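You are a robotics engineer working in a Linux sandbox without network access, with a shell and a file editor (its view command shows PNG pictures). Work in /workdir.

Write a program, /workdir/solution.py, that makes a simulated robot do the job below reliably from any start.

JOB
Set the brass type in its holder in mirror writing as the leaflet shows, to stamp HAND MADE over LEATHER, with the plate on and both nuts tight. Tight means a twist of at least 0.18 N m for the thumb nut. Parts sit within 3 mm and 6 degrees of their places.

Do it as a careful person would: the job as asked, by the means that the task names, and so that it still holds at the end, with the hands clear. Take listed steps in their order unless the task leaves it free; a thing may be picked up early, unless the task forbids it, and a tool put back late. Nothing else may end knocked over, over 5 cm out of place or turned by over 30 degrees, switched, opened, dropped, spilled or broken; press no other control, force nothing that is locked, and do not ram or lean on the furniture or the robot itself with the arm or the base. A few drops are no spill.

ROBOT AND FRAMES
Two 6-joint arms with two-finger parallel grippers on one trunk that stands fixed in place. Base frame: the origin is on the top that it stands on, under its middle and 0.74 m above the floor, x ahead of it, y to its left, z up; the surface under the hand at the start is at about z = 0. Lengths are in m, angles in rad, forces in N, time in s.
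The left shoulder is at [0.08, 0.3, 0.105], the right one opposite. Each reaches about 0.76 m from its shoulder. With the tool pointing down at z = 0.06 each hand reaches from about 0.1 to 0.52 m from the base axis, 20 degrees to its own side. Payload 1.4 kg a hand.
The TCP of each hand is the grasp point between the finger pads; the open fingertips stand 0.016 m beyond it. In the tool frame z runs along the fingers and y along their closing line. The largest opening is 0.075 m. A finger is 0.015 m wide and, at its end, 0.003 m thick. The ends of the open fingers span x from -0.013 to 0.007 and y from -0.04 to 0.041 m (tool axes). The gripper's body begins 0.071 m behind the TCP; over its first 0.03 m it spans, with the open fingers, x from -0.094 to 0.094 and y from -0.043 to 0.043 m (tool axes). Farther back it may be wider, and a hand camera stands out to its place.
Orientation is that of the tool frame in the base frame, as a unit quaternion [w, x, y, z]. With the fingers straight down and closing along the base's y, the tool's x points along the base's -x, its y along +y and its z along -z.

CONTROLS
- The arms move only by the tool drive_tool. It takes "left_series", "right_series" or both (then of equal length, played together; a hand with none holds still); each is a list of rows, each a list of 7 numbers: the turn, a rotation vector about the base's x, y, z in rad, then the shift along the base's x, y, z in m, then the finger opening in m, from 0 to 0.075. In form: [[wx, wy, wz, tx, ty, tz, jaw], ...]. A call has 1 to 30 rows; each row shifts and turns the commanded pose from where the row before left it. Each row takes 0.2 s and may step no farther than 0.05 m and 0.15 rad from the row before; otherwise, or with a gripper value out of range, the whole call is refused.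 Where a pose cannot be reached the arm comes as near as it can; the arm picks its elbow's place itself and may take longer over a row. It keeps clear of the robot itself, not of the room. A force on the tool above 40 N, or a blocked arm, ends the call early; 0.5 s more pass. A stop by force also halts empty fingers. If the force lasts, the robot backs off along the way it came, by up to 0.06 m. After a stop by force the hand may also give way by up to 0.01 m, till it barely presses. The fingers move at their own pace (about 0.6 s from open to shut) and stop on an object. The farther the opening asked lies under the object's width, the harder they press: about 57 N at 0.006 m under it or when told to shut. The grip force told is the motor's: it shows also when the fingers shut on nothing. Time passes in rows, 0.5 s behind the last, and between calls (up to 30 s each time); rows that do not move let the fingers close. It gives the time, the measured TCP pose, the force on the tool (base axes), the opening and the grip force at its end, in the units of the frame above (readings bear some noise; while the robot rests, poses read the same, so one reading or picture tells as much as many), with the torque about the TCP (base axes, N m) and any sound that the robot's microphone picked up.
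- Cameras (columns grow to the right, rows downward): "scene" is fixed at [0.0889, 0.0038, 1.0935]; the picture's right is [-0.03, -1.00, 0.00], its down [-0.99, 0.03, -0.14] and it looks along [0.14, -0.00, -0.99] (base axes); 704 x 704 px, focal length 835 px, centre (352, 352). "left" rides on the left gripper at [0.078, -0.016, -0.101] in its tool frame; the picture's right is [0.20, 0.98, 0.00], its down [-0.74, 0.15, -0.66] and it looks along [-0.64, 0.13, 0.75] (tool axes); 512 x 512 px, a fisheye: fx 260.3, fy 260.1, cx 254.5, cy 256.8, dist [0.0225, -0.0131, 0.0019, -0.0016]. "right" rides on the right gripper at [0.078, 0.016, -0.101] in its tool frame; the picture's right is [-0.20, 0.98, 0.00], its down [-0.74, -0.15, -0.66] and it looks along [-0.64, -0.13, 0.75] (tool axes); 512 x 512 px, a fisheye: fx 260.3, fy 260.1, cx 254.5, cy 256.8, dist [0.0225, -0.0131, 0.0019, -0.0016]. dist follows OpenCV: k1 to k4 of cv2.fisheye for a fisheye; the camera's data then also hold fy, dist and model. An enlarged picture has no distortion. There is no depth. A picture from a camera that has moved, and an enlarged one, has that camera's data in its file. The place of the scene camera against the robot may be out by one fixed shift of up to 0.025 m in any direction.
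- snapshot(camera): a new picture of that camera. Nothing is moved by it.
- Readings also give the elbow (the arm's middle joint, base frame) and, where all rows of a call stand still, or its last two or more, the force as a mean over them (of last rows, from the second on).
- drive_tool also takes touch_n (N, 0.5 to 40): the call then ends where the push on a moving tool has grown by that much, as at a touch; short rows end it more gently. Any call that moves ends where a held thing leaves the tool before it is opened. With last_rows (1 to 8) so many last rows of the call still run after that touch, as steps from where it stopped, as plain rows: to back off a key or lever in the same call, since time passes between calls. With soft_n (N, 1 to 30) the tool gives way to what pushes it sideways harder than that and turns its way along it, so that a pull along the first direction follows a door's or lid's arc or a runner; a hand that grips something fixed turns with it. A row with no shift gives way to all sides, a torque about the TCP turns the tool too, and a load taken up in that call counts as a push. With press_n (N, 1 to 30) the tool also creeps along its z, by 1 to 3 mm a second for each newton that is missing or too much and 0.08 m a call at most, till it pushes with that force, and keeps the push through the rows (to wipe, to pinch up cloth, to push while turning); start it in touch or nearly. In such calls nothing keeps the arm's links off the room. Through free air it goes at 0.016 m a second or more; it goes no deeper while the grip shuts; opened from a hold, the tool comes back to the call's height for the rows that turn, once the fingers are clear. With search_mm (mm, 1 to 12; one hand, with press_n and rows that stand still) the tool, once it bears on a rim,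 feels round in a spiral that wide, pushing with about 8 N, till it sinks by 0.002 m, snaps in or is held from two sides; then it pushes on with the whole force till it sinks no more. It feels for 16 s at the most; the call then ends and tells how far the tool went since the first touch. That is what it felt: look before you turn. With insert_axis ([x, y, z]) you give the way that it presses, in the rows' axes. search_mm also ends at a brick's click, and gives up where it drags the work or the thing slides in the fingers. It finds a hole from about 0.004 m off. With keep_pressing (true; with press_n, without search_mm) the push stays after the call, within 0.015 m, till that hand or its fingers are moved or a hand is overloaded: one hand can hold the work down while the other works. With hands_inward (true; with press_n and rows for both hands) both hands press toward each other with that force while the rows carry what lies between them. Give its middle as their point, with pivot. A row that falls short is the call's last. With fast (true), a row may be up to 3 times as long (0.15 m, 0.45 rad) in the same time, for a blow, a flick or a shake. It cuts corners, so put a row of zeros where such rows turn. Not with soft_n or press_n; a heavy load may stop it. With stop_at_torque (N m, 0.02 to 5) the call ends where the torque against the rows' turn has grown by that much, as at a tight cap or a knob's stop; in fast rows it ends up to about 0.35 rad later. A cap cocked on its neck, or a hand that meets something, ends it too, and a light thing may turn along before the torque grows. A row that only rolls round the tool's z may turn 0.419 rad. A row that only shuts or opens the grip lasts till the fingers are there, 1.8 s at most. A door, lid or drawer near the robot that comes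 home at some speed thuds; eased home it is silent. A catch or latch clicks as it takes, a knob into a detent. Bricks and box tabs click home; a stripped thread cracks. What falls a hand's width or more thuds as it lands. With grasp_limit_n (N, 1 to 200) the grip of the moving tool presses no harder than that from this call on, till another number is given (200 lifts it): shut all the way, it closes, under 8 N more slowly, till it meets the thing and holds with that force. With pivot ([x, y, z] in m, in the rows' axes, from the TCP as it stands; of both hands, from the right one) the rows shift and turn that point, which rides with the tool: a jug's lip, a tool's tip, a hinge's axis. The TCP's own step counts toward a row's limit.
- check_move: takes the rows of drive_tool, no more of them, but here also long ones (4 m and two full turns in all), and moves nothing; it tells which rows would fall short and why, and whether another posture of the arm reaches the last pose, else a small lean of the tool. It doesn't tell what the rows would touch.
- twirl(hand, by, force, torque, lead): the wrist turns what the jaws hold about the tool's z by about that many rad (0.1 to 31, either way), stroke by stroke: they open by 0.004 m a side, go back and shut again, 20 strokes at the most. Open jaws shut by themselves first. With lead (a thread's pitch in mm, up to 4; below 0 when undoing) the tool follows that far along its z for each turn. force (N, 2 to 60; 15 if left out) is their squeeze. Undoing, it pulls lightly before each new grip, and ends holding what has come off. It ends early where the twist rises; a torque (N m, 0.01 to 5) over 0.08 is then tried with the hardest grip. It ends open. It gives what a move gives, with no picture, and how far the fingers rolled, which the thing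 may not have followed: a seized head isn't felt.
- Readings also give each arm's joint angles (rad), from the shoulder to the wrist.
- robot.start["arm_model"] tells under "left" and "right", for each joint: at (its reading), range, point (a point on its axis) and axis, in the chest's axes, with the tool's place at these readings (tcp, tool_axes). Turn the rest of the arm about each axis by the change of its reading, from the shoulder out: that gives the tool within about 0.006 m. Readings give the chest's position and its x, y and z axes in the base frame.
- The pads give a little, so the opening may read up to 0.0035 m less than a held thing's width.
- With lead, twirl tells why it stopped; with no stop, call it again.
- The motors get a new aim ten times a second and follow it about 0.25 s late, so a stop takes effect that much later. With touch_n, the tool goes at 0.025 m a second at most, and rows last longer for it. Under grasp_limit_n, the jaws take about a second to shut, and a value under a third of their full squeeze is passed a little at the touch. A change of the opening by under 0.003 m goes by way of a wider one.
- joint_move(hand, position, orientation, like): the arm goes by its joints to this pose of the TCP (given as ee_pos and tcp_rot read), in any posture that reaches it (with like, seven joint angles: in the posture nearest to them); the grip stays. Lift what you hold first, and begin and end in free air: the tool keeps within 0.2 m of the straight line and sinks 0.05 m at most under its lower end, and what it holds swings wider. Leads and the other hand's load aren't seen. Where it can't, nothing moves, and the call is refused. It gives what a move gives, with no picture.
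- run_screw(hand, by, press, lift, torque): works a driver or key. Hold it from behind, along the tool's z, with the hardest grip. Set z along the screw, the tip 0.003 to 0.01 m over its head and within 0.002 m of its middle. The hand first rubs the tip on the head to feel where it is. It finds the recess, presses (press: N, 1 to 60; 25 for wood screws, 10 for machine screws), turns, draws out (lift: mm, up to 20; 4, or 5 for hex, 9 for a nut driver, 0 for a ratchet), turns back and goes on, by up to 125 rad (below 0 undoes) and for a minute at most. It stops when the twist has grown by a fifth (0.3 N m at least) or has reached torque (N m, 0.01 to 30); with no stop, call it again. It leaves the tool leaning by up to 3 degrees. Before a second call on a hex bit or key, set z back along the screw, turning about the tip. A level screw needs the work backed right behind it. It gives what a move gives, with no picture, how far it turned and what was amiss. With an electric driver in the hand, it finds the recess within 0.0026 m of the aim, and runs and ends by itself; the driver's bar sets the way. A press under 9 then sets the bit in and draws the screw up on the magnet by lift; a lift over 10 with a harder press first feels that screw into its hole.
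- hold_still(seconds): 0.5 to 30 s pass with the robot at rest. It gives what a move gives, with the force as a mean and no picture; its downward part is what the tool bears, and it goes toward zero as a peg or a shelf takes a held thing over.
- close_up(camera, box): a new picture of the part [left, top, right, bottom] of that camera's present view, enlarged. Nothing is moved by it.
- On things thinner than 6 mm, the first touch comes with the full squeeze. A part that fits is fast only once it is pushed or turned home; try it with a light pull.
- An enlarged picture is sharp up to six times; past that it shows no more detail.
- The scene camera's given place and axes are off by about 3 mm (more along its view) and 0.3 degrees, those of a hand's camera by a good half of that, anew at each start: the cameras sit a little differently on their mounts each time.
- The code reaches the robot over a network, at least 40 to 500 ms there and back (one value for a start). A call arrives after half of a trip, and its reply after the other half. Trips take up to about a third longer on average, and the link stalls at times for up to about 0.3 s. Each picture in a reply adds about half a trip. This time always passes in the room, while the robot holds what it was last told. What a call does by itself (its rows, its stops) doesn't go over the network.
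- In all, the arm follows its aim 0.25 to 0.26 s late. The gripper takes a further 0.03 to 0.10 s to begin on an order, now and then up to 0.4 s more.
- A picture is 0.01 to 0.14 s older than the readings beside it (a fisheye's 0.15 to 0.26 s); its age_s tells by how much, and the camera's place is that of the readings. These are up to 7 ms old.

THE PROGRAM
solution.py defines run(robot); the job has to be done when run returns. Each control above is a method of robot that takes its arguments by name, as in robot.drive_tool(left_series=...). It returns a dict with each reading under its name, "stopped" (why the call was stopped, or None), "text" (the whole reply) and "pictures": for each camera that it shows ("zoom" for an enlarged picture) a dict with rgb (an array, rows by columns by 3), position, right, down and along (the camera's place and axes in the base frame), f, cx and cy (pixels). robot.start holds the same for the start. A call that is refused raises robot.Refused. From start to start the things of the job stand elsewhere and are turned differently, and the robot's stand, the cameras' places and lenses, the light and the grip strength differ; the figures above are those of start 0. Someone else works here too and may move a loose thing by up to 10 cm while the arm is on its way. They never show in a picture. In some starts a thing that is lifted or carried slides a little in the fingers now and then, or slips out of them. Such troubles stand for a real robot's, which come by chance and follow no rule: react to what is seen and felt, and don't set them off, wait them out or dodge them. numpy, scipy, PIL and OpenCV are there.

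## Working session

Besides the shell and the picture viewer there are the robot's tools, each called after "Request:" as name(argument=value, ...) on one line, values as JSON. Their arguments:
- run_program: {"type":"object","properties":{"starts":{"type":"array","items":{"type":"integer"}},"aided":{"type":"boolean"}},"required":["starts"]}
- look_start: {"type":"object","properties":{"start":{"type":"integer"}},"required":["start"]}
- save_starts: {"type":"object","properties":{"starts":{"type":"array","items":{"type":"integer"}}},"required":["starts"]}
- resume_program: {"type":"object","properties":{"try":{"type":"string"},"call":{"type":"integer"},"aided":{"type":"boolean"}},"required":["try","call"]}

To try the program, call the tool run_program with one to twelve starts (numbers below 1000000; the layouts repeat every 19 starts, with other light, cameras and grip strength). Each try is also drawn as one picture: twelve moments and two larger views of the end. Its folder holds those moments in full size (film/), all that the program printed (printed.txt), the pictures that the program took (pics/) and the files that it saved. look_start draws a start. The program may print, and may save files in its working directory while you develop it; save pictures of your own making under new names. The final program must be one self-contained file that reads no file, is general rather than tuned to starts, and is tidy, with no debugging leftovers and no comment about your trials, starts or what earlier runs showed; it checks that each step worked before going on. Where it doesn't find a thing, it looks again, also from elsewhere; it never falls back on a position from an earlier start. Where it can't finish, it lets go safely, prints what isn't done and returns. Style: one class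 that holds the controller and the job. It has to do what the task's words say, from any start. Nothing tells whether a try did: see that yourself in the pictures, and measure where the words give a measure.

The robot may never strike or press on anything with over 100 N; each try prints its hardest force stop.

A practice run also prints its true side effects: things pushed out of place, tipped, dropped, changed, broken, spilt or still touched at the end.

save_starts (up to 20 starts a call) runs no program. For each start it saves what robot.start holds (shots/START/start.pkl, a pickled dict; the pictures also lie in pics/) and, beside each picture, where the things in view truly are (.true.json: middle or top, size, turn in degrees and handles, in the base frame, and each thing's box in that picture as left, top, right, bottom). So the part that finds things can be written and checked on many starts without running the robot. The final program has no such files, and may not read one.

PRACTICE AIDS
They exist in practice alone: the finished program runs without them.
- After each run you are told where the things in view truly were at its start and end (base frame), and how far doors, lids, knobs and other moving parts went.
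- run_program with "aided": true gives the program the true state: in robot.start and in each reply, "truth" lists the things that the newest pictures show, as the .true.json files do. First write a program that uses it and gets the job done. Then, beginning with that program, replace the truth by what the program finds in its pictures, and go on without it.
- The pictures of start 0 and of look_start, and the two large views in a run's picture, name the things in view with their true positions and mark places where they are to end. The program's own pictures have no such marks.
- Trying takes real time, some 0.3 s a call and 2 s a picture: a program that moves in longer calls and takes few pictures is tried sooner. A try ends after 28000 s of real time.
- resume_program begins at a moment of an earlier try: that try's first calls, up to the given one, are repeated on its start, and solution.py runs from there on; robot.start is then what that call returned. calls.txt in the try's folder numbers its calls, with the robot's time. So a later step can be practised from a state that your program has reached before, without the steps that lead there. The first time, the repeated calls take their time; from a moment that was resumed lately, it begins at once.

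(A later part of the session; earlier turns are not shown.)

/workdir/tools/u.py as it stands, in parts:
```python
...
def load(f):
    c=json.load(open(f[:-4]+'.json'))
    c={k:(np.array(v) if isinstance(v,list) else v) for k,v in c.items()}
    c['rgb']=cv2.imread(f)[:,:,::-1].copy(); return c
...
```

Request:
run_program(starts=[394,395,396,397,398,399,400,401,402,403,404,405])

```text
start 394: the program ran to its end; ended at 2467 s after 907 calls; force stops 0; side effects: none; picture: runs/037_start394/film.png
truly, at the start (base frame, m): type holder middle [0.205, -0.095, 0.027], turned -90.0 degrees; letter h type middle [0.107, -0.287, 0.008], turned 176.0 degrees; letter a type middle [0.381, -0.382, 0.025], turned -62.0 degrees; letter n type middle [0.261, -0.079, 0.025], turned -176.0 degrees; letter d type middle [0.307, 0.275, 0.013], turned -96.0 degrees; letter m type middle [0.331, 0.148, 0.025], turned 100.0 degrees; letter a type middle [0.12, 0.259, 0.013], turned 85.0 degrees; letter d type middle [0.147, 0.284, 0.008], turned -136.0 degrees; letter e type middle [0.204, 0.119, 0.025], turned 73.0 degrees; diamond type middle [0.338, 0.188, 0.025], turned 60.0 degrees; letter l type middle [0.312, -0.444, 0.025], turned -44.0 degrees; letter e type middle [0.086, -0.162, 0.013], turned 28.0 degrees; letter a type middle [0.403, -0.205, 0.013], turned 23.0 degrees; letter t type middle [0.401, -0.139, 0.009], turned -111.0 degrees; letter h type middle [0.112, -0.415, 0.013], turned 37.0 degrees; letter e type middle [0.399, -0.331, 0.013], turned 51.0 degrees
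truly, at the end (base frame, m): type holder middle [0.205, -0.095, 0.027], turned -90.0 degrees; letter h type middle [0.107, -0.287, 0.008], turned 176.0 degrees; letter a type middle [0.222, -0.057, 0.033], turned -90.0 degrees; letter n type middle [0.222, -0.133, 0.033], turned -91.0 degrees; letter d type middle [0.222, -0.038, 0.033], turned -90.0 degrees; letter m type middle [0.222, -0.076, 0.033], turned -90.0 degrees; letter a type middle [0.118, 0.259, 0.013], turned 87.0 degrees; letter d type middle [0.222, -0.114, 0.033], turned -90.0 degrees; letter e type middle [0.188, -0.057, 0.033], turned -90.0 degrees; diamond type middle [0.188, -0.019, 0.033], turned -90.0 degrees; letter l type middle [0.188, -0.152, 0.033], turned -90.0 degrees; letter e type middle [0.222, -0.019, 0.033], turned -90.0 degrees; letter a type middle [0.188, -0.114, 0.033], turned -90.0 degrees; letter t type middle [0.188, -0.095, 0.033], turned -90.0 degrees; letter h type middle [0.222, -0.171, 0.033], turned -90.0 degrees; letter e type middle [0.188, -0.133, 0.033], turned -89.0 degrees
A step has failed: a piece is not where it was.
A step has failed: the fingers did not get round a piece.
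A step has failed: there is no free way for the hand.
A step has failed: no part that is needed is found within reach.
A step has failed: no part that is needed is found within reach.
A step has failed: no part that is needed is found within reach.
A step has failed: no part that is needed is found within reach.
A step has failed: no part that is needed is found within reach.
A step has failed: no part that is needed is found within reach.
A step has failed: no part that is needed is found within reach.
A step has failed: no part that is needed is found within reach.
A step has failed: no part that is needed is found within reach.
Not done: set the type A H; put the plate on; tighten 2 of the nuts.

start 395: the program ran to its end; ended at 1342 s after 648 calls; force stops 0; side effects: none; picture: runs/037_start395/film.png
truly, at the start (base frame, m): type holder middle [0.141, 0.055, 0.015], turned 92.0 degrees; letter h type middle [0.125, -0.181, 0.013], turned -123.0 degrees; letter a type middle [0.329, -0.191, 0.025], turned 171.0 degrees; letter n type middle [0.244, 0.262, 0.025], turned 159.0 degrees; letter d type middle [0.42, 0.272, 0.025], turned 142.0 degrees; letter m type middle [0.215, -0.161, 0.025], turned -155.0 degrees; letter a type middle [0.233, -0.061, 0.025], turned -177.0 degrees; letter d type middle [0.172, 0.279, 0.013], turned 74.0 degrees; letter e type middle [0.173, 0.23, 0.013], turned -102.0 degrees; diamond type middle [0.332, -0.083, 0.025], turned 160.0 degrees; letter l type middle [0.226, 0.08, 0.025], turned -54.0 degrees; letter e type middle [0.33, 0.063, 0.025], turned -53.0 degrees; letter a type middle [0.219, -0.391, 0.025], turned 114.0 degrees; letter t type middle [0.462, -0.331, 0.013], turned -94.0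 degrees; letter h type middle [0.248, -0.217, 0.025], turned 137.0 degrees; letter e type middle [0.465, -0.251, 0.008], turned -16.0 degrees
truly, at the end (base frame, m): type holder middle [0.141, 0.055, 0.015], turned 92.0 degrees; letter h type middle [0.073, -0.165, 0.013], turned -123.0 degrees; letter a type middle [0.123, 0.111, 0.021], turned 92.0 degrees; letter n type middle [0.244, 0.262, 0.025], turned 159.0 degrees; letter d type middle [0.126, -0.002, 0.021], turned 92.0 degrees; letter m type middle [0.125, 0.035, 0.021], turned 90.0 degrees; letter a type middle [0.158, 0.075, 0.021], turned 91.0 degrees; letter d type middle [0.172, 0.279, 0.013], turned 74.0 degrees; letter e type middle [0.173, 0.23, 0.013], turned -102.0 degrees; diamond type middle [0.16, -0.021, 0.021], turned -88.0 degrees; letter l type middle [0.157, 0.112, 0.021], turned 91.0 degrees; letter e type middle [0.33, 0.063, 0.025], turned -53.0 degrees; letter a type middle [0.219, -0.391, 0.025], turned 114.0 degrees; letter t type middle [0.158, 0.055, 0.021], turned 92.0 degrees; letter h type middle [0.159, 0.036, 0.021], turned -88.0 degrees; letter e type middle [0.465, -0.251, 0.008], turned -16.0 degrees
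A step has failed: a piece is not where it was.
Not done: set the type E A D N H E E *; put the plate on; tighten 2 of the nuts.

start 396: the program ran to its end; ended at 1748 s after 874 calls; force stops 0; side effects: none; picture: runs/037_start396/film.png
truly, at the start (base frame, m): type holder middle [0.305, 0.105, 0.027], turned -90.0 degrees; letter h type middle [0.211, 0.022, 0.013], turned -72.0 degrees; letter a type middle [0.531, -0.161, 0.013], turned -162.0 degrees; letter n type middle [0.379, 0.1, 0.025], turned -56.0 degrees; letter d type middle [0.507, 0.221, 0.013], turned 73.0 degrees; letter m type middle [0.266, 0.367, 0.025], turned -18.0 degrees; letter a type middle [0.344, 0.478, 0.013], turned -76.0 degrees; letter d type middle [0.508, 0.038, 0.013], turned 159.0 degrees; letter e type middle [0.517, 0.17, 0.009], turned -73.0 degrees; diamond type middle [0.25, 0.412, 0.025], turned 57.0 degrees; letter l type middle [0.506, 0.084, 0.013], turned -79.0 degrees; letter e type middle [0.214, -0.104, 0.013], turned 171.0 degrees; letter a type middle [0.412, -0.147, 0.025], turned -159.0 degrees; letter t type middle [0.218, 0.156, 0.013], turned -140.0 degrees; letter h type middle [0.509, -0.177, 0.008], turned 58.0 degrees; letter e type middle [0.419, -0.062, 0.025], turned -118.0 degrees
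truly, at the end (base frame, m): type holder middle [0.305, 0.105, 0.027], turned -90.0 degrees; letter h type middle [0.322, 0.029, 0.033], turned 90.0 degrees; letter a type middle [0.322, 0.143, 0.033], turned -90.0 degrees; letter n type middle [0.322, 0.067, 0.033], turned 90.0 degrees; letter d type middle [0.323, 0.162, 0.033], turned -90.0 degrees; letter m type middle [0.323, 0.124, 0.033], turned -90.0 degrees; letter a type middle [0.322, 0.048, 0.033], turned -91.0 degrees; letter d type middle [0.323, 0.086, 0.033], turned -90.0 degrees; letter e type middle [0.322, 0.181, 0.033], turned -90.0 degrees; diamond type middle [0.288, 0.181, 0.033], turned 90.0 degrees; letter l type middle [0.288, 0.048, 0.033], turned -90.0 degrees; letter e type middle [0.288, 0.067, 0.033], turned -90.0 degrees; letter a type middle [0.288, 0.086, 0.033], turned -91.0 degrees; letter t type middle [0.288, 0.105, 0.033], turned -90.0 degrees; letter h type middle [0.289, 0.124, 0.033], turned -90.0 degrees; letter e type middle [0.289, 0.143, 0.033], turned -90.0 degrees
A step has failed: a part slipped out of the fingers.
A step has failed: a piece is not where it was.
A step has failed: a part slipped out of the fingers.
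A step has failed: a nut is not on its stud.
The type is set, the plate is on and both nuts are tight.

start 397: the program ran to its end; ended at 1593 s after 704 calls; force stops 0; side effects: none; picture: runs/037_start397/film.png
truly, at the start (base frame, m): type holder middle [0.305, -0.095, 0.027], turned -90.0 degrees; letter h type middle [0.192, -0.143, 0.013], turned -135.0 degrees; letter a type middle [0.476, -0.343, 0.025], turned 92.0 degrees; letter n type middle [0.243, -0.056, 0.025], turned 65.0 degrees; letter d type middle [0.359, 0.207, 0.025], turned 47.0 degrees; letter m type middle [0.367, 0.016, 0.025], turned 154.0 degrees; letter a type middle [0.474, 0.136, 0.025], turned -172.0 degrees; letter d type middle [0.24, 0.13, 0.025], turned 120.0 degrees; letter e type middle [0.264, 0.254, 0.025], turned -15.0 degrees; diamond type middle [0.179, 0.028, 0.013], turned -52.0 degrees; letter l type middle [0.502, -0.238, 0.013], turned 122.0 degrees; letter e type middle [0.202, -0.232, 0.013], turned -144.0 degrees; letter a type middle [0.422, -0.375, 0.025], turned -174.0 degrees; letter h type middle [0.238, -0.463, 0.013], turned 6.0 degrees; letter e type middle [0.216, -0.339, 0.013], turned -76.0 degrees; letter r type middle [0.266, 0.291, 0.013], turned 127.0 degrees
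truly, at the end (base frame, m): type holder middle [0.305, -0.095, 0.027], turned -90.0 degrees; letter h type middle [0.288, -0.076, 0.033], turned 90.0 degrees; letter a type middle [0.322, -0.057, 0.033], turned -91.0 degrees; letter n type middle [0.322, -0.133, 0.033], turned 90.0 degrees; letter d type middle [0.322, -0.038, 0.033], turned -91.0 degrees; letter m type middle [0.322, -0.076, 0.033], turned -90.0 degrees; letter a type middle [0.322, -0.152, 0.033], turned -91.0 degrees; letter d type middle [0.322, -0.114, 0.033], turned -91.0 degrees; letter e type middle [0.288, -0.057, 0.033], turned -90.0 degrees; diamond type middle [0.288, -0.019, 0.033], turned -91.0 degrees; letter l type middle [0.287, -0.152, 0.033], turned -90.0 degrees; letter e type middle [0.322, -0.019, 0.033], turned -90.0 degrees; letter a type middle [0.288, -0.114, 0.033], turned -90.0 degrees; letter t type middle [0.288, -0.095, 0.033], turned -90.0 degrees; letter h type middle [0.322, -0.171, 0.033], turned 90.0 degrees; letter e type middle [0.288, -0.133, 0.033], turned -90.0 degrees
A step has failed: a piece is not where it was.
A step has failed: something lies on a pocket.
The type is set, the plate is on and both nuts are tight.

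start 398: the program ran to its end; ended at 3119 s after 1346 calls; force stops 0; side effects: none; picture: runs/037_start398/film.png
truly, at the start (base frame, m): type holder middle [0.305, -0.195, 0.027], turned -90.0 degrees; letter h type middle [0.503, -0.193, 0.013], turned -162.0 degrees; letter a type middle [0.39, -0.533, 0.025], turned 84.0 degrees; letter n type middle [0.256, -0.016, 0.025], turned -64.0 degrees; letter d type middle [0.262, 0.193, 0.013], turned -40.0 degrees; letter m type middle [0.185, -0.073, 0.013], turned -113.0 degrees; letter a type middle [0.439, 0.087, 0.025], turned -90.0 degrees; letter d type middle [0.217, -0.025, 0.013], turned 36.0 degrees; letter e type middle [0.205, -0.223, 0.008], turned 125.0 degrees; diamond type middle [0.451, 0.125, 0.025], turned 66.0 degrees; letter l type middle [0.512, -0.322, 0.013], turned 178.0 degrees; letter e type middle [0.176, -0.461, 0.013], turned -31.0 degrees; letter a type middle [0.208, -0.41, 0.013], turned -146.0 degrees; letter t type middle [0.372, -0.364, 0.025], turned -108.0 degrees; letter h type middle [0.193, -0.327, 0.013], turned -173.0 degrees; letter e type middle [0.448, -0.537, 0.025], turned 112.0 degrees
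truly, at the end (base frame, m): type holder middle [0.305, -0.195, 0.027], turned -90.0 degrees; letter h type middle [0.322, -0.271, 0.033], turned -90.0 degrees; letter a type middle [0.323, -0.157, 0.033], turned -90.0 degrees; letter n type middle [0.322, -0.233, 0.033], turned -90.0 degrees; letter d type middle [0.323, -0.138, 0.033], turned -90.0 degrees; letter m type middle [0.323, -0.176, 0.033], turned -90.0 degrees; letter a type middle [0.322, -0.252, 0.033], turned -90.0 degrees; letter d type middle [0.322, -0.214, 0.033], turned -90.0 degrees; letter e type middle [0.288, -0.233, 0.033], turned -90.0 degrees; diamond type middle [0.288, -0.271, 0.033], turned -90.0 degrees; letter l type middle [0.288, -0.252, 0.033], turned -90.0 degrees; letter e type middle [0.289, -0.157, 0.033], turned -90.0 degrees; letter a type middle [0.288, -0.214, 0.033], turned -90.0 degrees; letter t type middle [0.288, -0.195, 0.033], turned -90.0 degrees; letter h type middle [0.289, -0.176, 0.033], turned -90.0 degrees; letter e type middle [0.322, -0.119, 0.033], turned -90.0 degrees
A step has failed: a piece is not where it was.
A step has failed: a piece does not go into its pocket.
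A step has failed: something lies on a pocket.
A step has failed: a piece is not where it was.
A step has failed: something lies on a pocket.
A step has failed: a plate does not go on.
A step has failed: a plate does not go on.
A step has failed: a plate does not go on.
A step has failed: a part slipped out of the fingers.
A step has failed: the fingers did not get round a nut.
A step has failed: the fingers did not get round a nut.
The type is set, the plate is on and both nuts are tight.

start 399: the program ran to its end; ended at 1410 s after 703 calls; force stops 0; side effects: none; picture: runs/037_start399/film.png
truly, at the start (base frame, m): type holder middle [0.305, -0.095, 0.027], turned -90.0 degrees; letter h type middle [0.206, -0.302, 0.009], turned -84.0 degrees; letter a type middle [0.423, -0.41, 0.025], turned 125.0 degrees; letter n type middle [0.219, -0.185, 0.013], turned -98.0 degrees; letter d type middle [0.189, 0.197, 0.013], turned 55.0 degrees; letter m type middle [0.208, -0.219, 0.013], turned -113.0 degrees; letter a type middle [0.375, 0.244, 0.025], turned 95.0 degrees; letter d type middle [0.293, 0.236, 0.025], turned 101.0 degrees; letter e type middle [0.372, 0.019, 0.025], turned -70.0 degrees; diamond type middle [0.502, 0.209, 0.013], turned 98.0 degrees; letter l type middle [0.518, -0.022, 0.008], turned -137.0 degrees; letter e type middle [0.2, -0.34, 0.013], turned -3.0 degrees; letter a type middle [0.183, 0.001, 0.013], turned -1.0 degrees; letter t type middle [0.369, -0.03, 0.025], turned -155.0 degrees; letter e type middle [0.373, -0.071, 0.025], turned -125.0 degrees; letter r type middle [0.498, 0.142, 0.013], turned -67.0 degrees
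truly, at the end (base frame, m): type holder middle [0.305, -0.095, 0.027], turned -90.0 degrees; letter h type middle [0.288, -0.076, 0.033], turned -91.0 degrees; letter a type middle [0.288, -0.114, 0.033], turned -90.0 degrees; letter n type middle [0.322, -0.132, 0.033], turned -90.0 degrees; letter d type middle [0.322, -0.114, 0.033], turned -90.0 degrees; letter m type middle [0.322, -0.076, 0.033], turned -90.0 degrees; letter a type middle [0.322, -0.057, 0.033], turned -90.0 degrees; letter d type middle [0.322, -0.038, 0.033], turned -90.0 degrees; letter e type middle [0.323, -0.018, 0.033], turned -90.0 degrees; diamond type middle [0.288, -0.018, 0.033], turned 90.0 degrees; letter l type middle [0.288, -0.152, 0.033], turned -90.0 degrees; letter e type middle [0.288, -0.132, 0.033], turned -90.0 degrees; letter a type middle [0.322, -0.152, 0.033], turned -90.0 degrees; letter t type middle [0.288, -0.095, 0.033], turned -91.0 degrees; letter h type middle [0.322, -0.171, 0.033], turned -90.0 degrees; letter e type middle [0.289, -0.056, 0.033], turned -90.0 degrees
A step has failed: a piece is not where it was.
The type is set, the plate is on and both nuts are tight.

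start 400: the program ran to its end; ended at 2197 s after 921 calls; force stops 0; side effects: none; picture: runs/037_start400/film.png
truly, at the start (base frame, m): type holder middle [0.255, 0.055, 0.027], turned -90.0 degrees; letter h type middle [0.356, -0.11, 0.025], turned 149.0 degrees; letter a type middle [0.355, -0.277, 0.025], turned 28.0 degrees; letter n type middle [0.47, 0.367, 0.008], turned 13.0 degrees; letter d type middle [0.262, 0.229, 0.025], turned 63.0 degrees; letter m type middle [0.313, 0.441, 0.013], turned 59.0 degrees; letter a type middle [0.39, 0.308, 0.025], turned -96.0 degrees; letter d type middle [0.378, 0.439, 0.009], turned 38.0 degrees; letter e type middle [0.152, 0.095, 0.009], turned 75.0 degrees; diamond type middle [0.456, 0.184, 0.013], turned -78.0 degrees; letter l type middle [0.447, -0.098, 0.013], turned -153.0 degrees; letter e type middle [0.16, 0.007, 0.008], turned -162.0 degrees; letter a type middle [0.221, -0.189, 0.025], turned -168.0 degrees; letter t type middle [0.212, -0.222, 0.025], turned -99.0 degrees; letter h type middle [0.159, -0.051, 0.008], turned 145.0 degrees; letter e type middle [0.463, -0.24, 0.013], turned -153.0 degrees
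truly, at the end (base frame, m): type holder middle [0.255, 0.055, 0.027], turned -90.0 degrees; letter h type middle [0.238, 0.074, 0.033], turned 90.0 degrees; letter a type middle [0.272, 0.093, 0.033], turned -90.0 degrees; letter n type middle [0.272, 0.017, 0.033], turned 89.0 degrees; letter d type middle [0.272, 0.037, 0.033], turned -90.0 degrees; letter m type middle [0.272, 0.074, 0.033], turned -90.0 degrees; letter a type middle [0.272, -0.002, 0.033], turned -90.0 degrees; letter d type middle [0.272, 0.112, 0.033], turned -90.0 degrees; letter e type middle [0.272, 0.131, 0.033], turned -89.0 degrees; diamond type middle [0.238, -0.021, 0.033], turned -90.0 degrees; letter l type middle [0.238, -0.002, 0.033], turned -90.0 degrees; letter e type middle [0.238, 0.093, 0.033], turned -90.0 degrees; letter a type middle [0.238, 0.036, 0.033], turned -90.0 degrees; letter t type middle [0.238, 0.056, 0.033], turned -90.0 degrees; letter h type middle [0.272, -0.021, 0.033], turned 90.0 degrees; letter e type middle [0.238, 0.018, 0.033], turned -90.0 degrees
A step has failed: a piece is not where it was.
A step has failed: the fingers did not get round a piece.
A step has failed: a piece is not where it was.
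The type is set, the plate is on and both nuts are tight.

start 401: the program ran to its end; ended at 1503 s after 669 calls; force stops 0; side effects: none; picture: runs/037_start401/film.png
truly, at the start (base frame, m): type holder middle [0.305, 0.005, 0.027], turned -90.0 degrees; letter h type middle [0.262, -0.278, 0.025], turned 162.0 degrees; letter a type middle [0.242, -0.068, 0.025], turned -29.0 degrees; letter n type middle [0.51, 0.067, 0.009], turned 114.0 degrees; letter d type middle [0.446, 0.263, 0.025], turned -12.0 degrees; letter m type middle [0.42, 0.374, 0.013], turned -166.0 degrees; letter a type middle [0.223, 0.221, 0.009], turned -158.0 degrees; letter d type middle [0.523, 0.304, 0.008], turned -165.0 degrees; letter e type middle [0.185, 0.15, 0.013], turned -175.0 degrees; diamond type middle [0.214, 0.331, 0.013], turned -107.0 degrees; letter l type middle [0.447, -0.196, 0.025], turned 131.0 degrees; letter e type middle [0.215, -0.195, 0.013], turned -19.0 degrees; letter a type middle [0.204, -0.238, 0.013], turned -177.0 degrees; letter t type middle [0.506, -0.228, 0.013], turned -109.0 degrees; letter h type middle [0.345, -0.369, 0.013], turned 36.0 degrees; letter e type middle [0.187, -0.125, 0.013], turned 77.0 degrees
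truly, at the end (base frame, m): type holder middle [0.305, 0.005, 0.027], turned -90.0 degrees; letter h type middle [0.322, -0.071, 0.033], turned 90.0 degrees; letter a type middle [0.288, -0.013, 0.033], turned -90.0 degrees; letter n type middle [0.322, -0.033, 0.033], turned -90.0 degrees; letter d type middle [0.322, -0.014, 0.033], turned -89.0 degrees; letter m type middle [0.322, 0.024, 0.033], turned -91.0 degrees; letter a type middle [0.322, 0.043, 0.033], turned -90.0 degrees; letter d type middle [0.322, 0.062, 0.033], turned -90.0 degrees; letter e type middle [0.323, 0.081, 0.033], turned -90.0 degrees; diamond type middle [0.288, 0.082, 0.033], turned 90.0 degrees; letter l type middle [0.288, -0.052, 0.033], turned -89.0 degrees; letter e type middle [0.288, -0.033, 0.033], turned -90.0 degrees; letter a type middle [0.322, -0.052, 0.033], turned -90.0 degrees; letter t type middle [0.288, 0.005, 0.033], turned -91.0 degrees; letter h type middle [0.288, 0.025, 0.033], turned 90.0 degrees; letter e type middle [0.288, 0.043, 0.033], turned -90.0 degrees
A step has failed: a piece is not where it was.
The type is set, the plate is on and both nuts are tight.

start 402: the program ran to its end; ended at 1980 s after 1022 calls; force stops 0; side effects: none; picture: runs/037_start402/film.png
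truly, at the start (base frame, m): type holder middle [0.205, -0.145, 0.027], turned -90.0 degrees; letter h type middle [0.272, -0.239, 0.025], turned 10.0 degrees; letter a type middle [0.138, -0.297, 0.025], turned 87.0 degrees; letter n type middle [0.08, 0.082, 0.013], turned -131.0 degrees; letter d type middle [0.402, -0.022, 0.013], turned -45.0 degrees; letter m type middle [0.331, 0.14, 0.025], turned -67.0 degrees; letter a type middle [0.3, 0.184, 0.025], turned 18.0 degrees; letter d type middle [0.115, -0.039, 0.013], turned -120.0 degrees; letter e type middle [0.102, -0.092, 0.009], turned -57.0 degrees; diamond type middle [0.399, 0.029, 0.013], turned -10.0 degrees; letter l type middle [0.415, -0.442, 0.009], turned -73.0 degrees; letter e type middle [0.107, -0.468, 0.013], turned 28.0 degrees; letter a type middle [0.269, -0.16, 0.025], turned -61.0 degrees; letter t type middle [0.405, -0.355, 0.013], turned 140.0 degrees; letter h type middle [0.211, -0.425, 0.025], turned -61.0 degrees; letter e type middle [0.355, -0.447, 0.025], turned 151.0 degrees
truly, at the end (base frame, m): type holder middle [0.205, -0.145, 0.027], turned -90.0 degrees; letter h type middle [0.222, -0.221, 0.033], turned -90.0 degrees; letter a type middle [0.222, -0.202, 0.033], turned -90.0 degrees; letter n type middle [0.221, -0.183, 0.033], turned -90.0 degrees; letter d type middle [0.222, -0.164, 0.033], turned -90.0 degrees; letter m type middle [0.222, -0.126, 0.033], turned -90.0 degrees; letter a type middle [0.187, -0.164, 0.033], turned -90.0 degrees; letter d type middle [0.222, -0.088, 0.033], turned -90.0 degrees; letter e type middle [0.188, -0.107, 0.033], turned -90.0 degrees; diamond type middle [0.188, -0.069, 0.033], turned -90.0 degrees; letter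 l type middle [0.188, -0.202, 0.033], turned -90.0 degrees; letter e type middle [0.222, -0.069, 0.033], turned -89.0 degrees; letter a type middle [0.222, -0.107, 0.033], turned -90.0 degrees; letter t type middle [0.188, -0.145, 0.033], turned -90.0 degrees; letter h type middle [0.188, -0.126, 0.033], turned -90.0 degrees; letter e type middle [0.188, -0.183, 0.033], turned -90.0 degrees
A step has failed: a part slipped out of the fingers.
A step has failed: a part slipped out of the fingers.
A step has failed: the fingers did not get round a piece.
The type is set, the plate is on and both nuts are tight.

start 403: the program ran to its end; ended at 1713 s after 808 calls; force stops 0; side effects: none; picture: runs/037_start403/film.png
truly, at the start (base frame, m): type holder middle [0.305, -0.095, 0.027], turned -90.0 degrees; letter h type middle [0.501, -0.242, 0.013], turned 164.0 degrees; letter a type middle [0.386, -0.331, 0.025], turned -21.0 degrees; letter n type middle [0.222, -0.115, 0.013], turned -8.0 degrees; letter d type middle [0.526, 0.099, 0.008], turned 3.0 degrees; letter m type middle [0.302, 0.191, 0.025], turned 50.0 degrees; letter a type middle [0.246, 0.289, 0.008], turned 72.0 degrees; letter d type middle [0.244, 0.196, 0.025], turned 152.0 degrees; letter e type middle [0.423, 0.172, 0.025], turned -122.0 degrees; diamond type middle [0.511, -0.025, 0.008], turned 158.0 degrees; letter l type middle [0.462, -0.444, 0.025], turned 30.0 degrees; letter e type middle [0.244, -0.077, 0.025], turned -24.0 degrees; letter a type middle [0.479, -0.365, 0.025], turned 163.0 degrees; letter t type middle [0.508, -0.145, 0.013], turned 87.0 degrees; letter h type middle [0.417, -0.411, 0.025], turned -55.0 degrees; letter e type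 middle [0.178, -0.302, 0.013], turned 13.0 degrees
truly, at the end (base frame, m): type holder middle [0.305, -0.095, 0.027], turned -90.0 degrees; letter h type middle [0.322, -0.171, 0.033], turned -90.0 degrees; letter a type middle [0.322, -0.152, 0.033], turned -90.0 degrees; letter n type middle [0.323, -0.133, 0.033], turned 90.0 degrees; letter d type middle [0.323, -0.038, 0.033], turned -90.0 degrees; letter m type middle [0.322, -0.076, 0.033], turned -90.0 degrees; letter a type middle [0.289, -0.113, 0.033], turned -90.0 degrees; letter d type middle [0.323, -0.114, 0.033], turned -90.0 degrees; letter e type middle [0.323, -0.019, 0.033], turned -90.0 degrees; diamond type middle [0.289, -0.019, 0.033], turned 90.0 degrees; letter l type middle [0.288, -0.151, 0.033], turned -90.0 degrees; letter e type middle [0.289, -0.132, 0.033], turned -90.0 degrees; letter a type middle [0.323, -0.057, 0.033], turned -90.0 degrees; letter t type middle [0.288, -0.094, 0.033], turned -90.0 degrees; letter h type middle [0.288, -0.075, 0.033], turned 90.0 degrees; letter e type middle [0.289, -0.056, 0.033], turned -90.0 degrees
A step has failed: a part slipped out of the fingers.
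A step has failed: a part slipped out of the fingers.
The type is set, the plate is on and both nuts are tight.

start 404: the program ran to its end; ended at 1264 s after 606 calls; force stops 0; side effects: none; picture: runs/037_start404/film.png
truly, at the start (base frame, m): type holder middle [0.305, -0.045, 0.027], turned -90.0 degrees; letter h type middle [0.474, -0.375, 0.025], turned 83.0 degrees; letter a type middle [0.206, -0.213, 0.009], turned -62.0 degrees; letter n type middle [0.419, 0.187, 0.025], turned 116.0 degrees; letter d type middle [0.246, 0.028, 0.025], turned -59.0 degrees; letter m type middle [0.504, -0.127, 0.013], turned 98.0 degrees; letter a type middle [0.399, 0.285, 0.025], turned 38.0 degrees; letter d type middle [0.48, 0.22, 0.025], turned -121.0 degrees; letter e type middle [0.365, -0.126, 0.025], turned -86.0 degrees; diamond type middle [0.188, 0.182, 0.013], turned 88.0 degrees; letter l type middle [0.267, -0.261, 0.025], turned -53.0 degrees; letter e type middle [0.439, -0.342, 0.025], turned 7.0 degrees; letter a type middle [0.365, 0.083, 0.025], turned -145.0 degrees; letter t type middle [0.497, -0.072, 0.013], turned -105.0 degrees; letter h type middle [0.273, -0.356, 0.025], turned -7.0 degrees; letter e type middle [0.224, -0.256, 0.013], turned 10.0 degrees
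truly, at the end (base frame, m): type holder middle [0.305, -0.045, 0.027], turned -90.0 degrees; letter h type middle [0.288, -0.026, 0.033], turned -90.0 degrees; letter a type middle [0.322, -0.102, 0.033], turned -90.0 degrees; letter n type middle [0.322, -0.083, 0.033], turned 90.0 degrees; letter d type middle [0.322, -0.064, 0.033], turned -90.0 degrees; letter m type middle [0.322, -0.026, 0.033], turned -90.0 degrees; letter a type middle [0.322, -0.007, 0.033], turned -90.0 degrees; letter d type middle [0.322, 0.012, 0.033], turned -90.0 degrees; letter e type middle [0.288, -0.007, 0.033], turned -90.0 degrees; diamond type middle [0.289, 0.031, 0.033], turned 89.0 degrees; letter l type middle [0.288, -0.102, 0.033], turned -90.0 degrees; letter e type middle [0.322, 0.031, 0.033], turned -90.0 degrees; letter a type middle [0.288, -0.064, 0.033], turned -91.0 degrees; letter t type middle [0.288, -0.045, 0.033], turned -90.0 degrees; letter h type middle [0.321, -0.121, 0.033], turned 90.0 degrees; letter e type middle [0.288, -0.083, 0.033], turned -90.0 degrees
The type is set, the plate is on and both nuts are tight.

start 405: the program ran to its end; ended at 1412 s after 694 calls; force stops 0; side effects: none; picture: runs/037_start405/film.png
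truly, at the start (base frame, m): type holder middle [0.255, 0.005, 0.027], turned -90.0 degrees; letter a type middle [0.475, -0.229, 0.008], turned -86.0 degrees; letter n type middle [0.32, 0.02, 0.025], turned 36.0 degrees; letter d type middle [0.324, 0.262, 0.025], turned -48.0 degrees; letter m type middle [0.191, 0.219, 0.025], turned -164.0 degrees; letter a type middle [0.325, 0.338, 0.025], turned 108.0 degrees; letter d type middle [0.135, 0.013, 0.013], turned -173.0 degrees; letter e type middle [0.199, -0.052, 0.025], turned 162.0 degrees; diamond type middle [0.487, 0.244, 0.013], turned 107.0 degrees; letter l type middle [0.318, 0.076, 0.025], turned 37.0 degrees; letter e type middle [0.204, -0.228, 0.025], turned -95.0 degrees; letter a type middle [0.4, -0.289, 0.025], turned 25.0 degrees; letter t type middle [0.201, -0.27, 0.025], turned -50.0 degrees; letter h type middle [0.454, -0.139, 0.013], turned 102.0 degrees; letter e type middle [0.354, -0.227, 0.025], turned 25.0 degrees; letter r type middle [0.134, 0.199, 0.013], turned 116.0 degrees
truly, at the end (base frame, m): type holder middle [0.255, 0.005, 0.027], turned -90.0 degrees; letter h type middle [0.238, 0.024, 0.033], turned 90.0 degrees; letter a type middle [0.271, -0.053, 0.033], turned -90.0 degrees; letter n type middle [0.272, -0.033, 0.033], turned 90.0 degrees; letter d type middle [0.272, -0.014, 0.033], turned -90.0 degrees; letter m type middle [0.272, 0.024, 0.033], turned -90.0 degrees; letter a type middle [0.238, -0.014, 0.033], turned -90.0 degrees; letter d type middle [0.272, 0.062, 0.033], turned -90.0 degrees; letter e type middle [0.238, -0.033, 0.033], turned -90.0 degrees; diamond type middle [0.237, -0.071, 0.033], turned 90.0 degrees; letter l type middle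 [0.237, -0.052, 0.033], turned -90.0 degrees; letter e type middle [0.272, 0.08, 0.033], turned -90.0 degrees; letter a type middle [0.272, 0.043, 0.033], turned -89.0 degrees; letter t type middle [0.238, 0.005, 0.033], turned -90.0 degrees; letter h type middle [0.271, -0.072, 0.033], turned 90.0 degrees; letter e type middle [0.238, 0.043, 0.033], turned -90.0 degrees
A step has failed: the fingers did not get round a piece.
The type is set, the plate is on and both nuts are tight.
```

```bash
cd /workdir && ls runs/037_start396 runs/037_start396/film | head -40; ls runs/037_start395/pics | wc -l; ls runs/037_start395/pics | tail -30 | tr '\n' ' '; sed -n '330,648p' runs/037_start395/calls.txt | awk '{printf "%s:%s:%s ", $1,int($2),substr($4,1,2)}'
```

```text
runs/037_start396:
calls.txt
film
film.png
pics
printed.txt
solution.py

runs/037_start396/film:
00_0s.png
01_67s.png
02_133s.png
03_194s.png
04_309s.png
05_422s.png
06_636s.png
07_875s.png
08_1084s.png
09_1270s.png
10_1506s.png
11_1748s.png
294
611_zoom.json 611_zoom.png 614_zoom.json 614_zoom.png 624_zoom.json 624_zoom.png 628_zoom.json 628_zoom.png 632_zoom.json 632_zoom.png 641_zoom.json 641_zoom.png 646_zoom.json 646_zoom.png 657_zoom.json 657_zoom.png 659_zoom.json 659_zoom.png 668_zoom.json 668_zoom.png 670_zoom.json 670_zoom.png 680_zoom.json 680_zoom.png 682_zoom.json 682_zoom.png 684_zoom.json 684_zoom.png 696_zoom.json 696_zoom.png 330:668:cl 331:674:dr 332:674:cl 333:677:ch 334:677:ch 335:681:dr 336:681:cl 337:687:dr 338:688:dr 339:689:dr 340:691:dr 341:693:dr 342:694:dr 343:695:dr 344:697:dr 345:697:cl 346:701:ch 347:701:ch 348:703:dr 349:703:cl 350:707:ch 351:709:dr 352:710:dr 353:711:dr 354:712:ch 355:712:ch 356:713:dr 357:715:dr 358:716:dr 359:718:dr 360:719:dr 361:719:cl 362:725:ch 363:725:ch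 364:726:dr 365:726:cl 366:730:ch 367:735:dr 368:735:cl 369:741:dr 370:742:dr 371:743:dr 372:743:ch 373:748:dr 374:750:dr 375:751:dr 376:753:dr 377:754:dr 378:754:cl 379:760:dr 380:760:cl 381:764:ch 382:764:ch 383:768:dr 384:768:cl 385:772:ch 386:774:dr 387:775:dr 388:776:dr 389:777:ch 390:780:dr 391:782:dr 392:784:dr 393:785:dr 394:786:dr 395:787:cl 396:794:dr 397:794:cl 398:802:dr 399:802:cl 400:808:dr 401:809:dr 402:810:dr 403:811:ch 404:811:ch 405:813:dr 406:815:dr 407:816:dr 408:817:dr 409:819:dr 410:819:cl 411:825:ch 412:829:dr 413:829:cl 414:833:ch 415:833:ch 416:837:dr 417:837:cl 418:844:dr 419:845:dr 420:846:dr 421:849:dr 422:851:dr 423:852:dr 424:853:dr 425:855:dr 426:855:cl 427:863:dr 428:863:cl 429:871:dr 430:871:cl 431:877:dr 432:878:dr 433:880:dr 434:880:ch 435:880:ch 436:885:dr 437:887:dr 438:889:dr 439:890:dr 440:891:dr 441:891:cl 442:897:ch 443:897:ch 444:899:dr 445:899:cl 446:902:ch 447:904:dr 448:905:dr 449:907:dr 450:907:ch 451:907:ch 452:910:dr 453:912:dr 454:913:dr 455:915:dr 456:916:dr 457:916:cl 458:920:ch 459:924:dr 460:924:cl 461:927:ch 462:927:ch 463:931:dr 464:931:cl 465:934:ch 466:939:dr 467:939:cl 468:944:dr 469:945:dr 470:946:dr 471:947:ch 472:953:dr 473:955:dr 474:956:dr 475:958:dr 476:959:dr 477:959:cl 478:963:ch 479:970:dr 480:970:cl 481:976:dr 482:977:dr 483:978:dr 484:980:dr 485:982:dr 486:984:dr 487:985:dr 488:987:dr 489:987:cl 490:993:dr 491:993:cl 492:999:dr 493:1000:dr 494:1002:dr 495:1004:dr 496:1006:dr 497:1007:dr 498:1008:dr 499:1010:dr 500:1010:cl 501:1016:dr 502:1016:cl 503:1021:dr 504:1023:dr 505:1024:dr 506:1024:ch 507:1031:dr 508:1033:dr 509:1034:dr 510:1035:dr 511:1037:dr 512:1037:cl 513:1043:dr 514:1043:cl 515:1048:dr 516:1049:dr 517:1051:dr 518:1051:ch 519:1056:dr 520:1058:dr 521:1060:dr 522:1061:dr 523:1063:dr 524:1063:cl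 525:1067:ch 526:1071:dr 527:1071:cl 528:1075:ch 529:1079:dr 530:1079:cl 531:1085:dr 532:1086:dr 533:1088:dr 534:1088:ch 535:1092:dr 536:1094:dr 537:1096:dr 538:1097:dr 539:1099:dr 540:1099:cl 541:1106:dr 542:1106:cl 543:1110:ch 544:1110:ch 545:1114:dr 546:1114:cl 547:1119:ch 548:1122:dr 549:1123:dr 550:1124:dr 551:1125:ch 552:1125:ch 553:1127:dr 554:1129:dr 555:1130:dr 556:1131:dr 557:1133:dr 558:1133:cl 559:1139:ch 560:1139:ch 561:1141:dr 562:1141:cl 563:1144:ch 564:1148:dr 565:1148:cl 566:1154:dr 567:1155:dr 568:1156:dr 569:1159:dr 570:1161:dr 571:1162:dr 572:1163:dr 573:1165:dr 574:1165:cl 575:1169:ch 576:1176:dr 577:1177:dr 578:1177:cl 579:1180:ch 580:1187:dr 581:1188:dr 582:1188:cl 583:1194:dr 584:1195:dr 585:1196:dr 586:1198:dr 587:1200:dr 588:1202:dr 589:1203:dr 590:1204:dr 591:1204:cl 592:1210:ch 593:1217:dr 594:1218:dr 595:1218:cl 596:1225:dr 597:1226:dr 598:1228:dr 599:1228:ch 600:1235:dr 601:1235:dr 602:1237:dr 603:1239:dr 604:1240:dr 605:1241:dr 606:1242:cl 607:1249:dr 608:1249:cl 609:1255:dr 610:1256:dr 611:1258:dr 612:1260:dr 613:1262:dr 614:1263:dr 615:1264:dr 616:1266:dr 617:1266:cl 618:1273:dr 619:1273:cl 620:1278:dr 621:1280:dr 622:1281:dr 623:1284:dr 624:1286:dr 625:1287:dr 626:1289:dr 627:1290:dr 628:1290:cl 629:1297:dr 630:1297:cl 631:1306:dr 632:1306:cl 633:1313:dr 634:1315:dr 635:1316:dr 636:1317:dr 637:1318:ch 638:1318:ch 639:1319:dr 640:1321:dr 641:1323:dr 642:1324:dr 643:1325:dr 644:1325:cl 645:1333:dr 646:1333:ch 647:1340:dr 648:1341:dr 
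```

View /workdir/runs/037_start395/film.png

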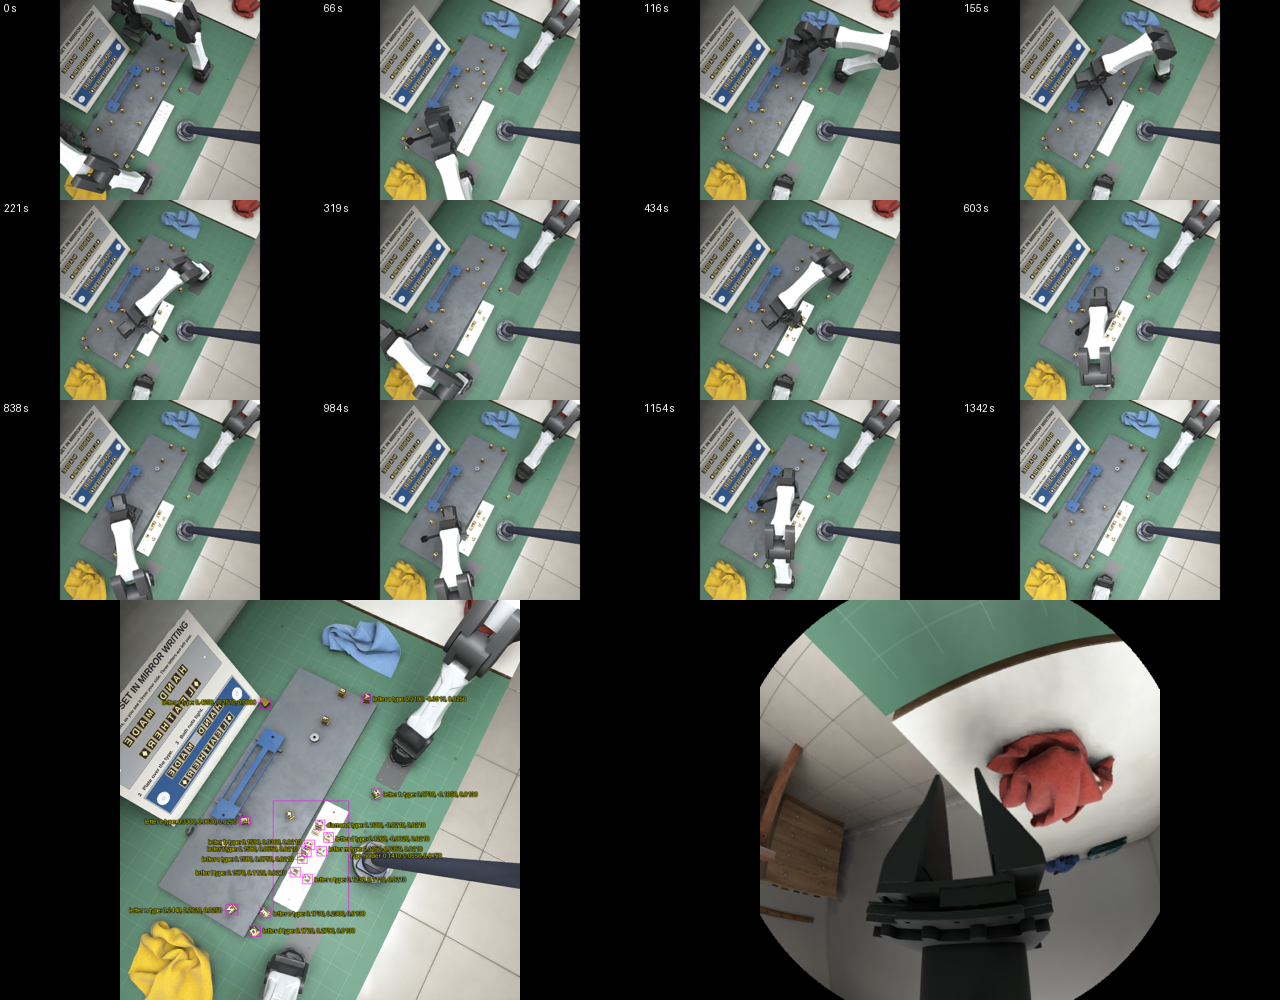

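```bash
cd /workdir && python3 - <<'E'
import glob,json,cv2,numpy as np
fs=sorted(glob.glob('runs/037_start395/pics/*_zoom.png'))
sel=[f for f in fs if int(f.split('/')[-1][:3])>=255][:48]
ims=[]
for f in sel:
    im=cv2.resize(cv2.imread(f),(200,200)); j=json.load(open(f[:-3]+'json'))
    cv2.putText(im,f.split('/')[-1][:3]+' %.2f %.2f %.2f'%tuple(j['position']),(2,194),0,.42,(0,255,255),1); ims.append(im)
while len(ims)%8: ims.append(np.zeros((200,200,3),np.uint8))
cv2.imwrite('/tmp/m.png',np.vstack([np.hstack(ims[i:i+8]) for i in range(0,len(ims),8)]))
print(j)
E
```

```text
{'position': [0.3138, 0.1627, 0.1719], 'right': [0.7793, -0.6258, -0.0342], 'down': [-0.4426, -0.5881, 0.6769], 'along': [-0.4437, -0.5123, -0.7352], 'f': 984.2, 'cx': 268.7, 'cy': 510.8, 'age_s': 0.198}
```

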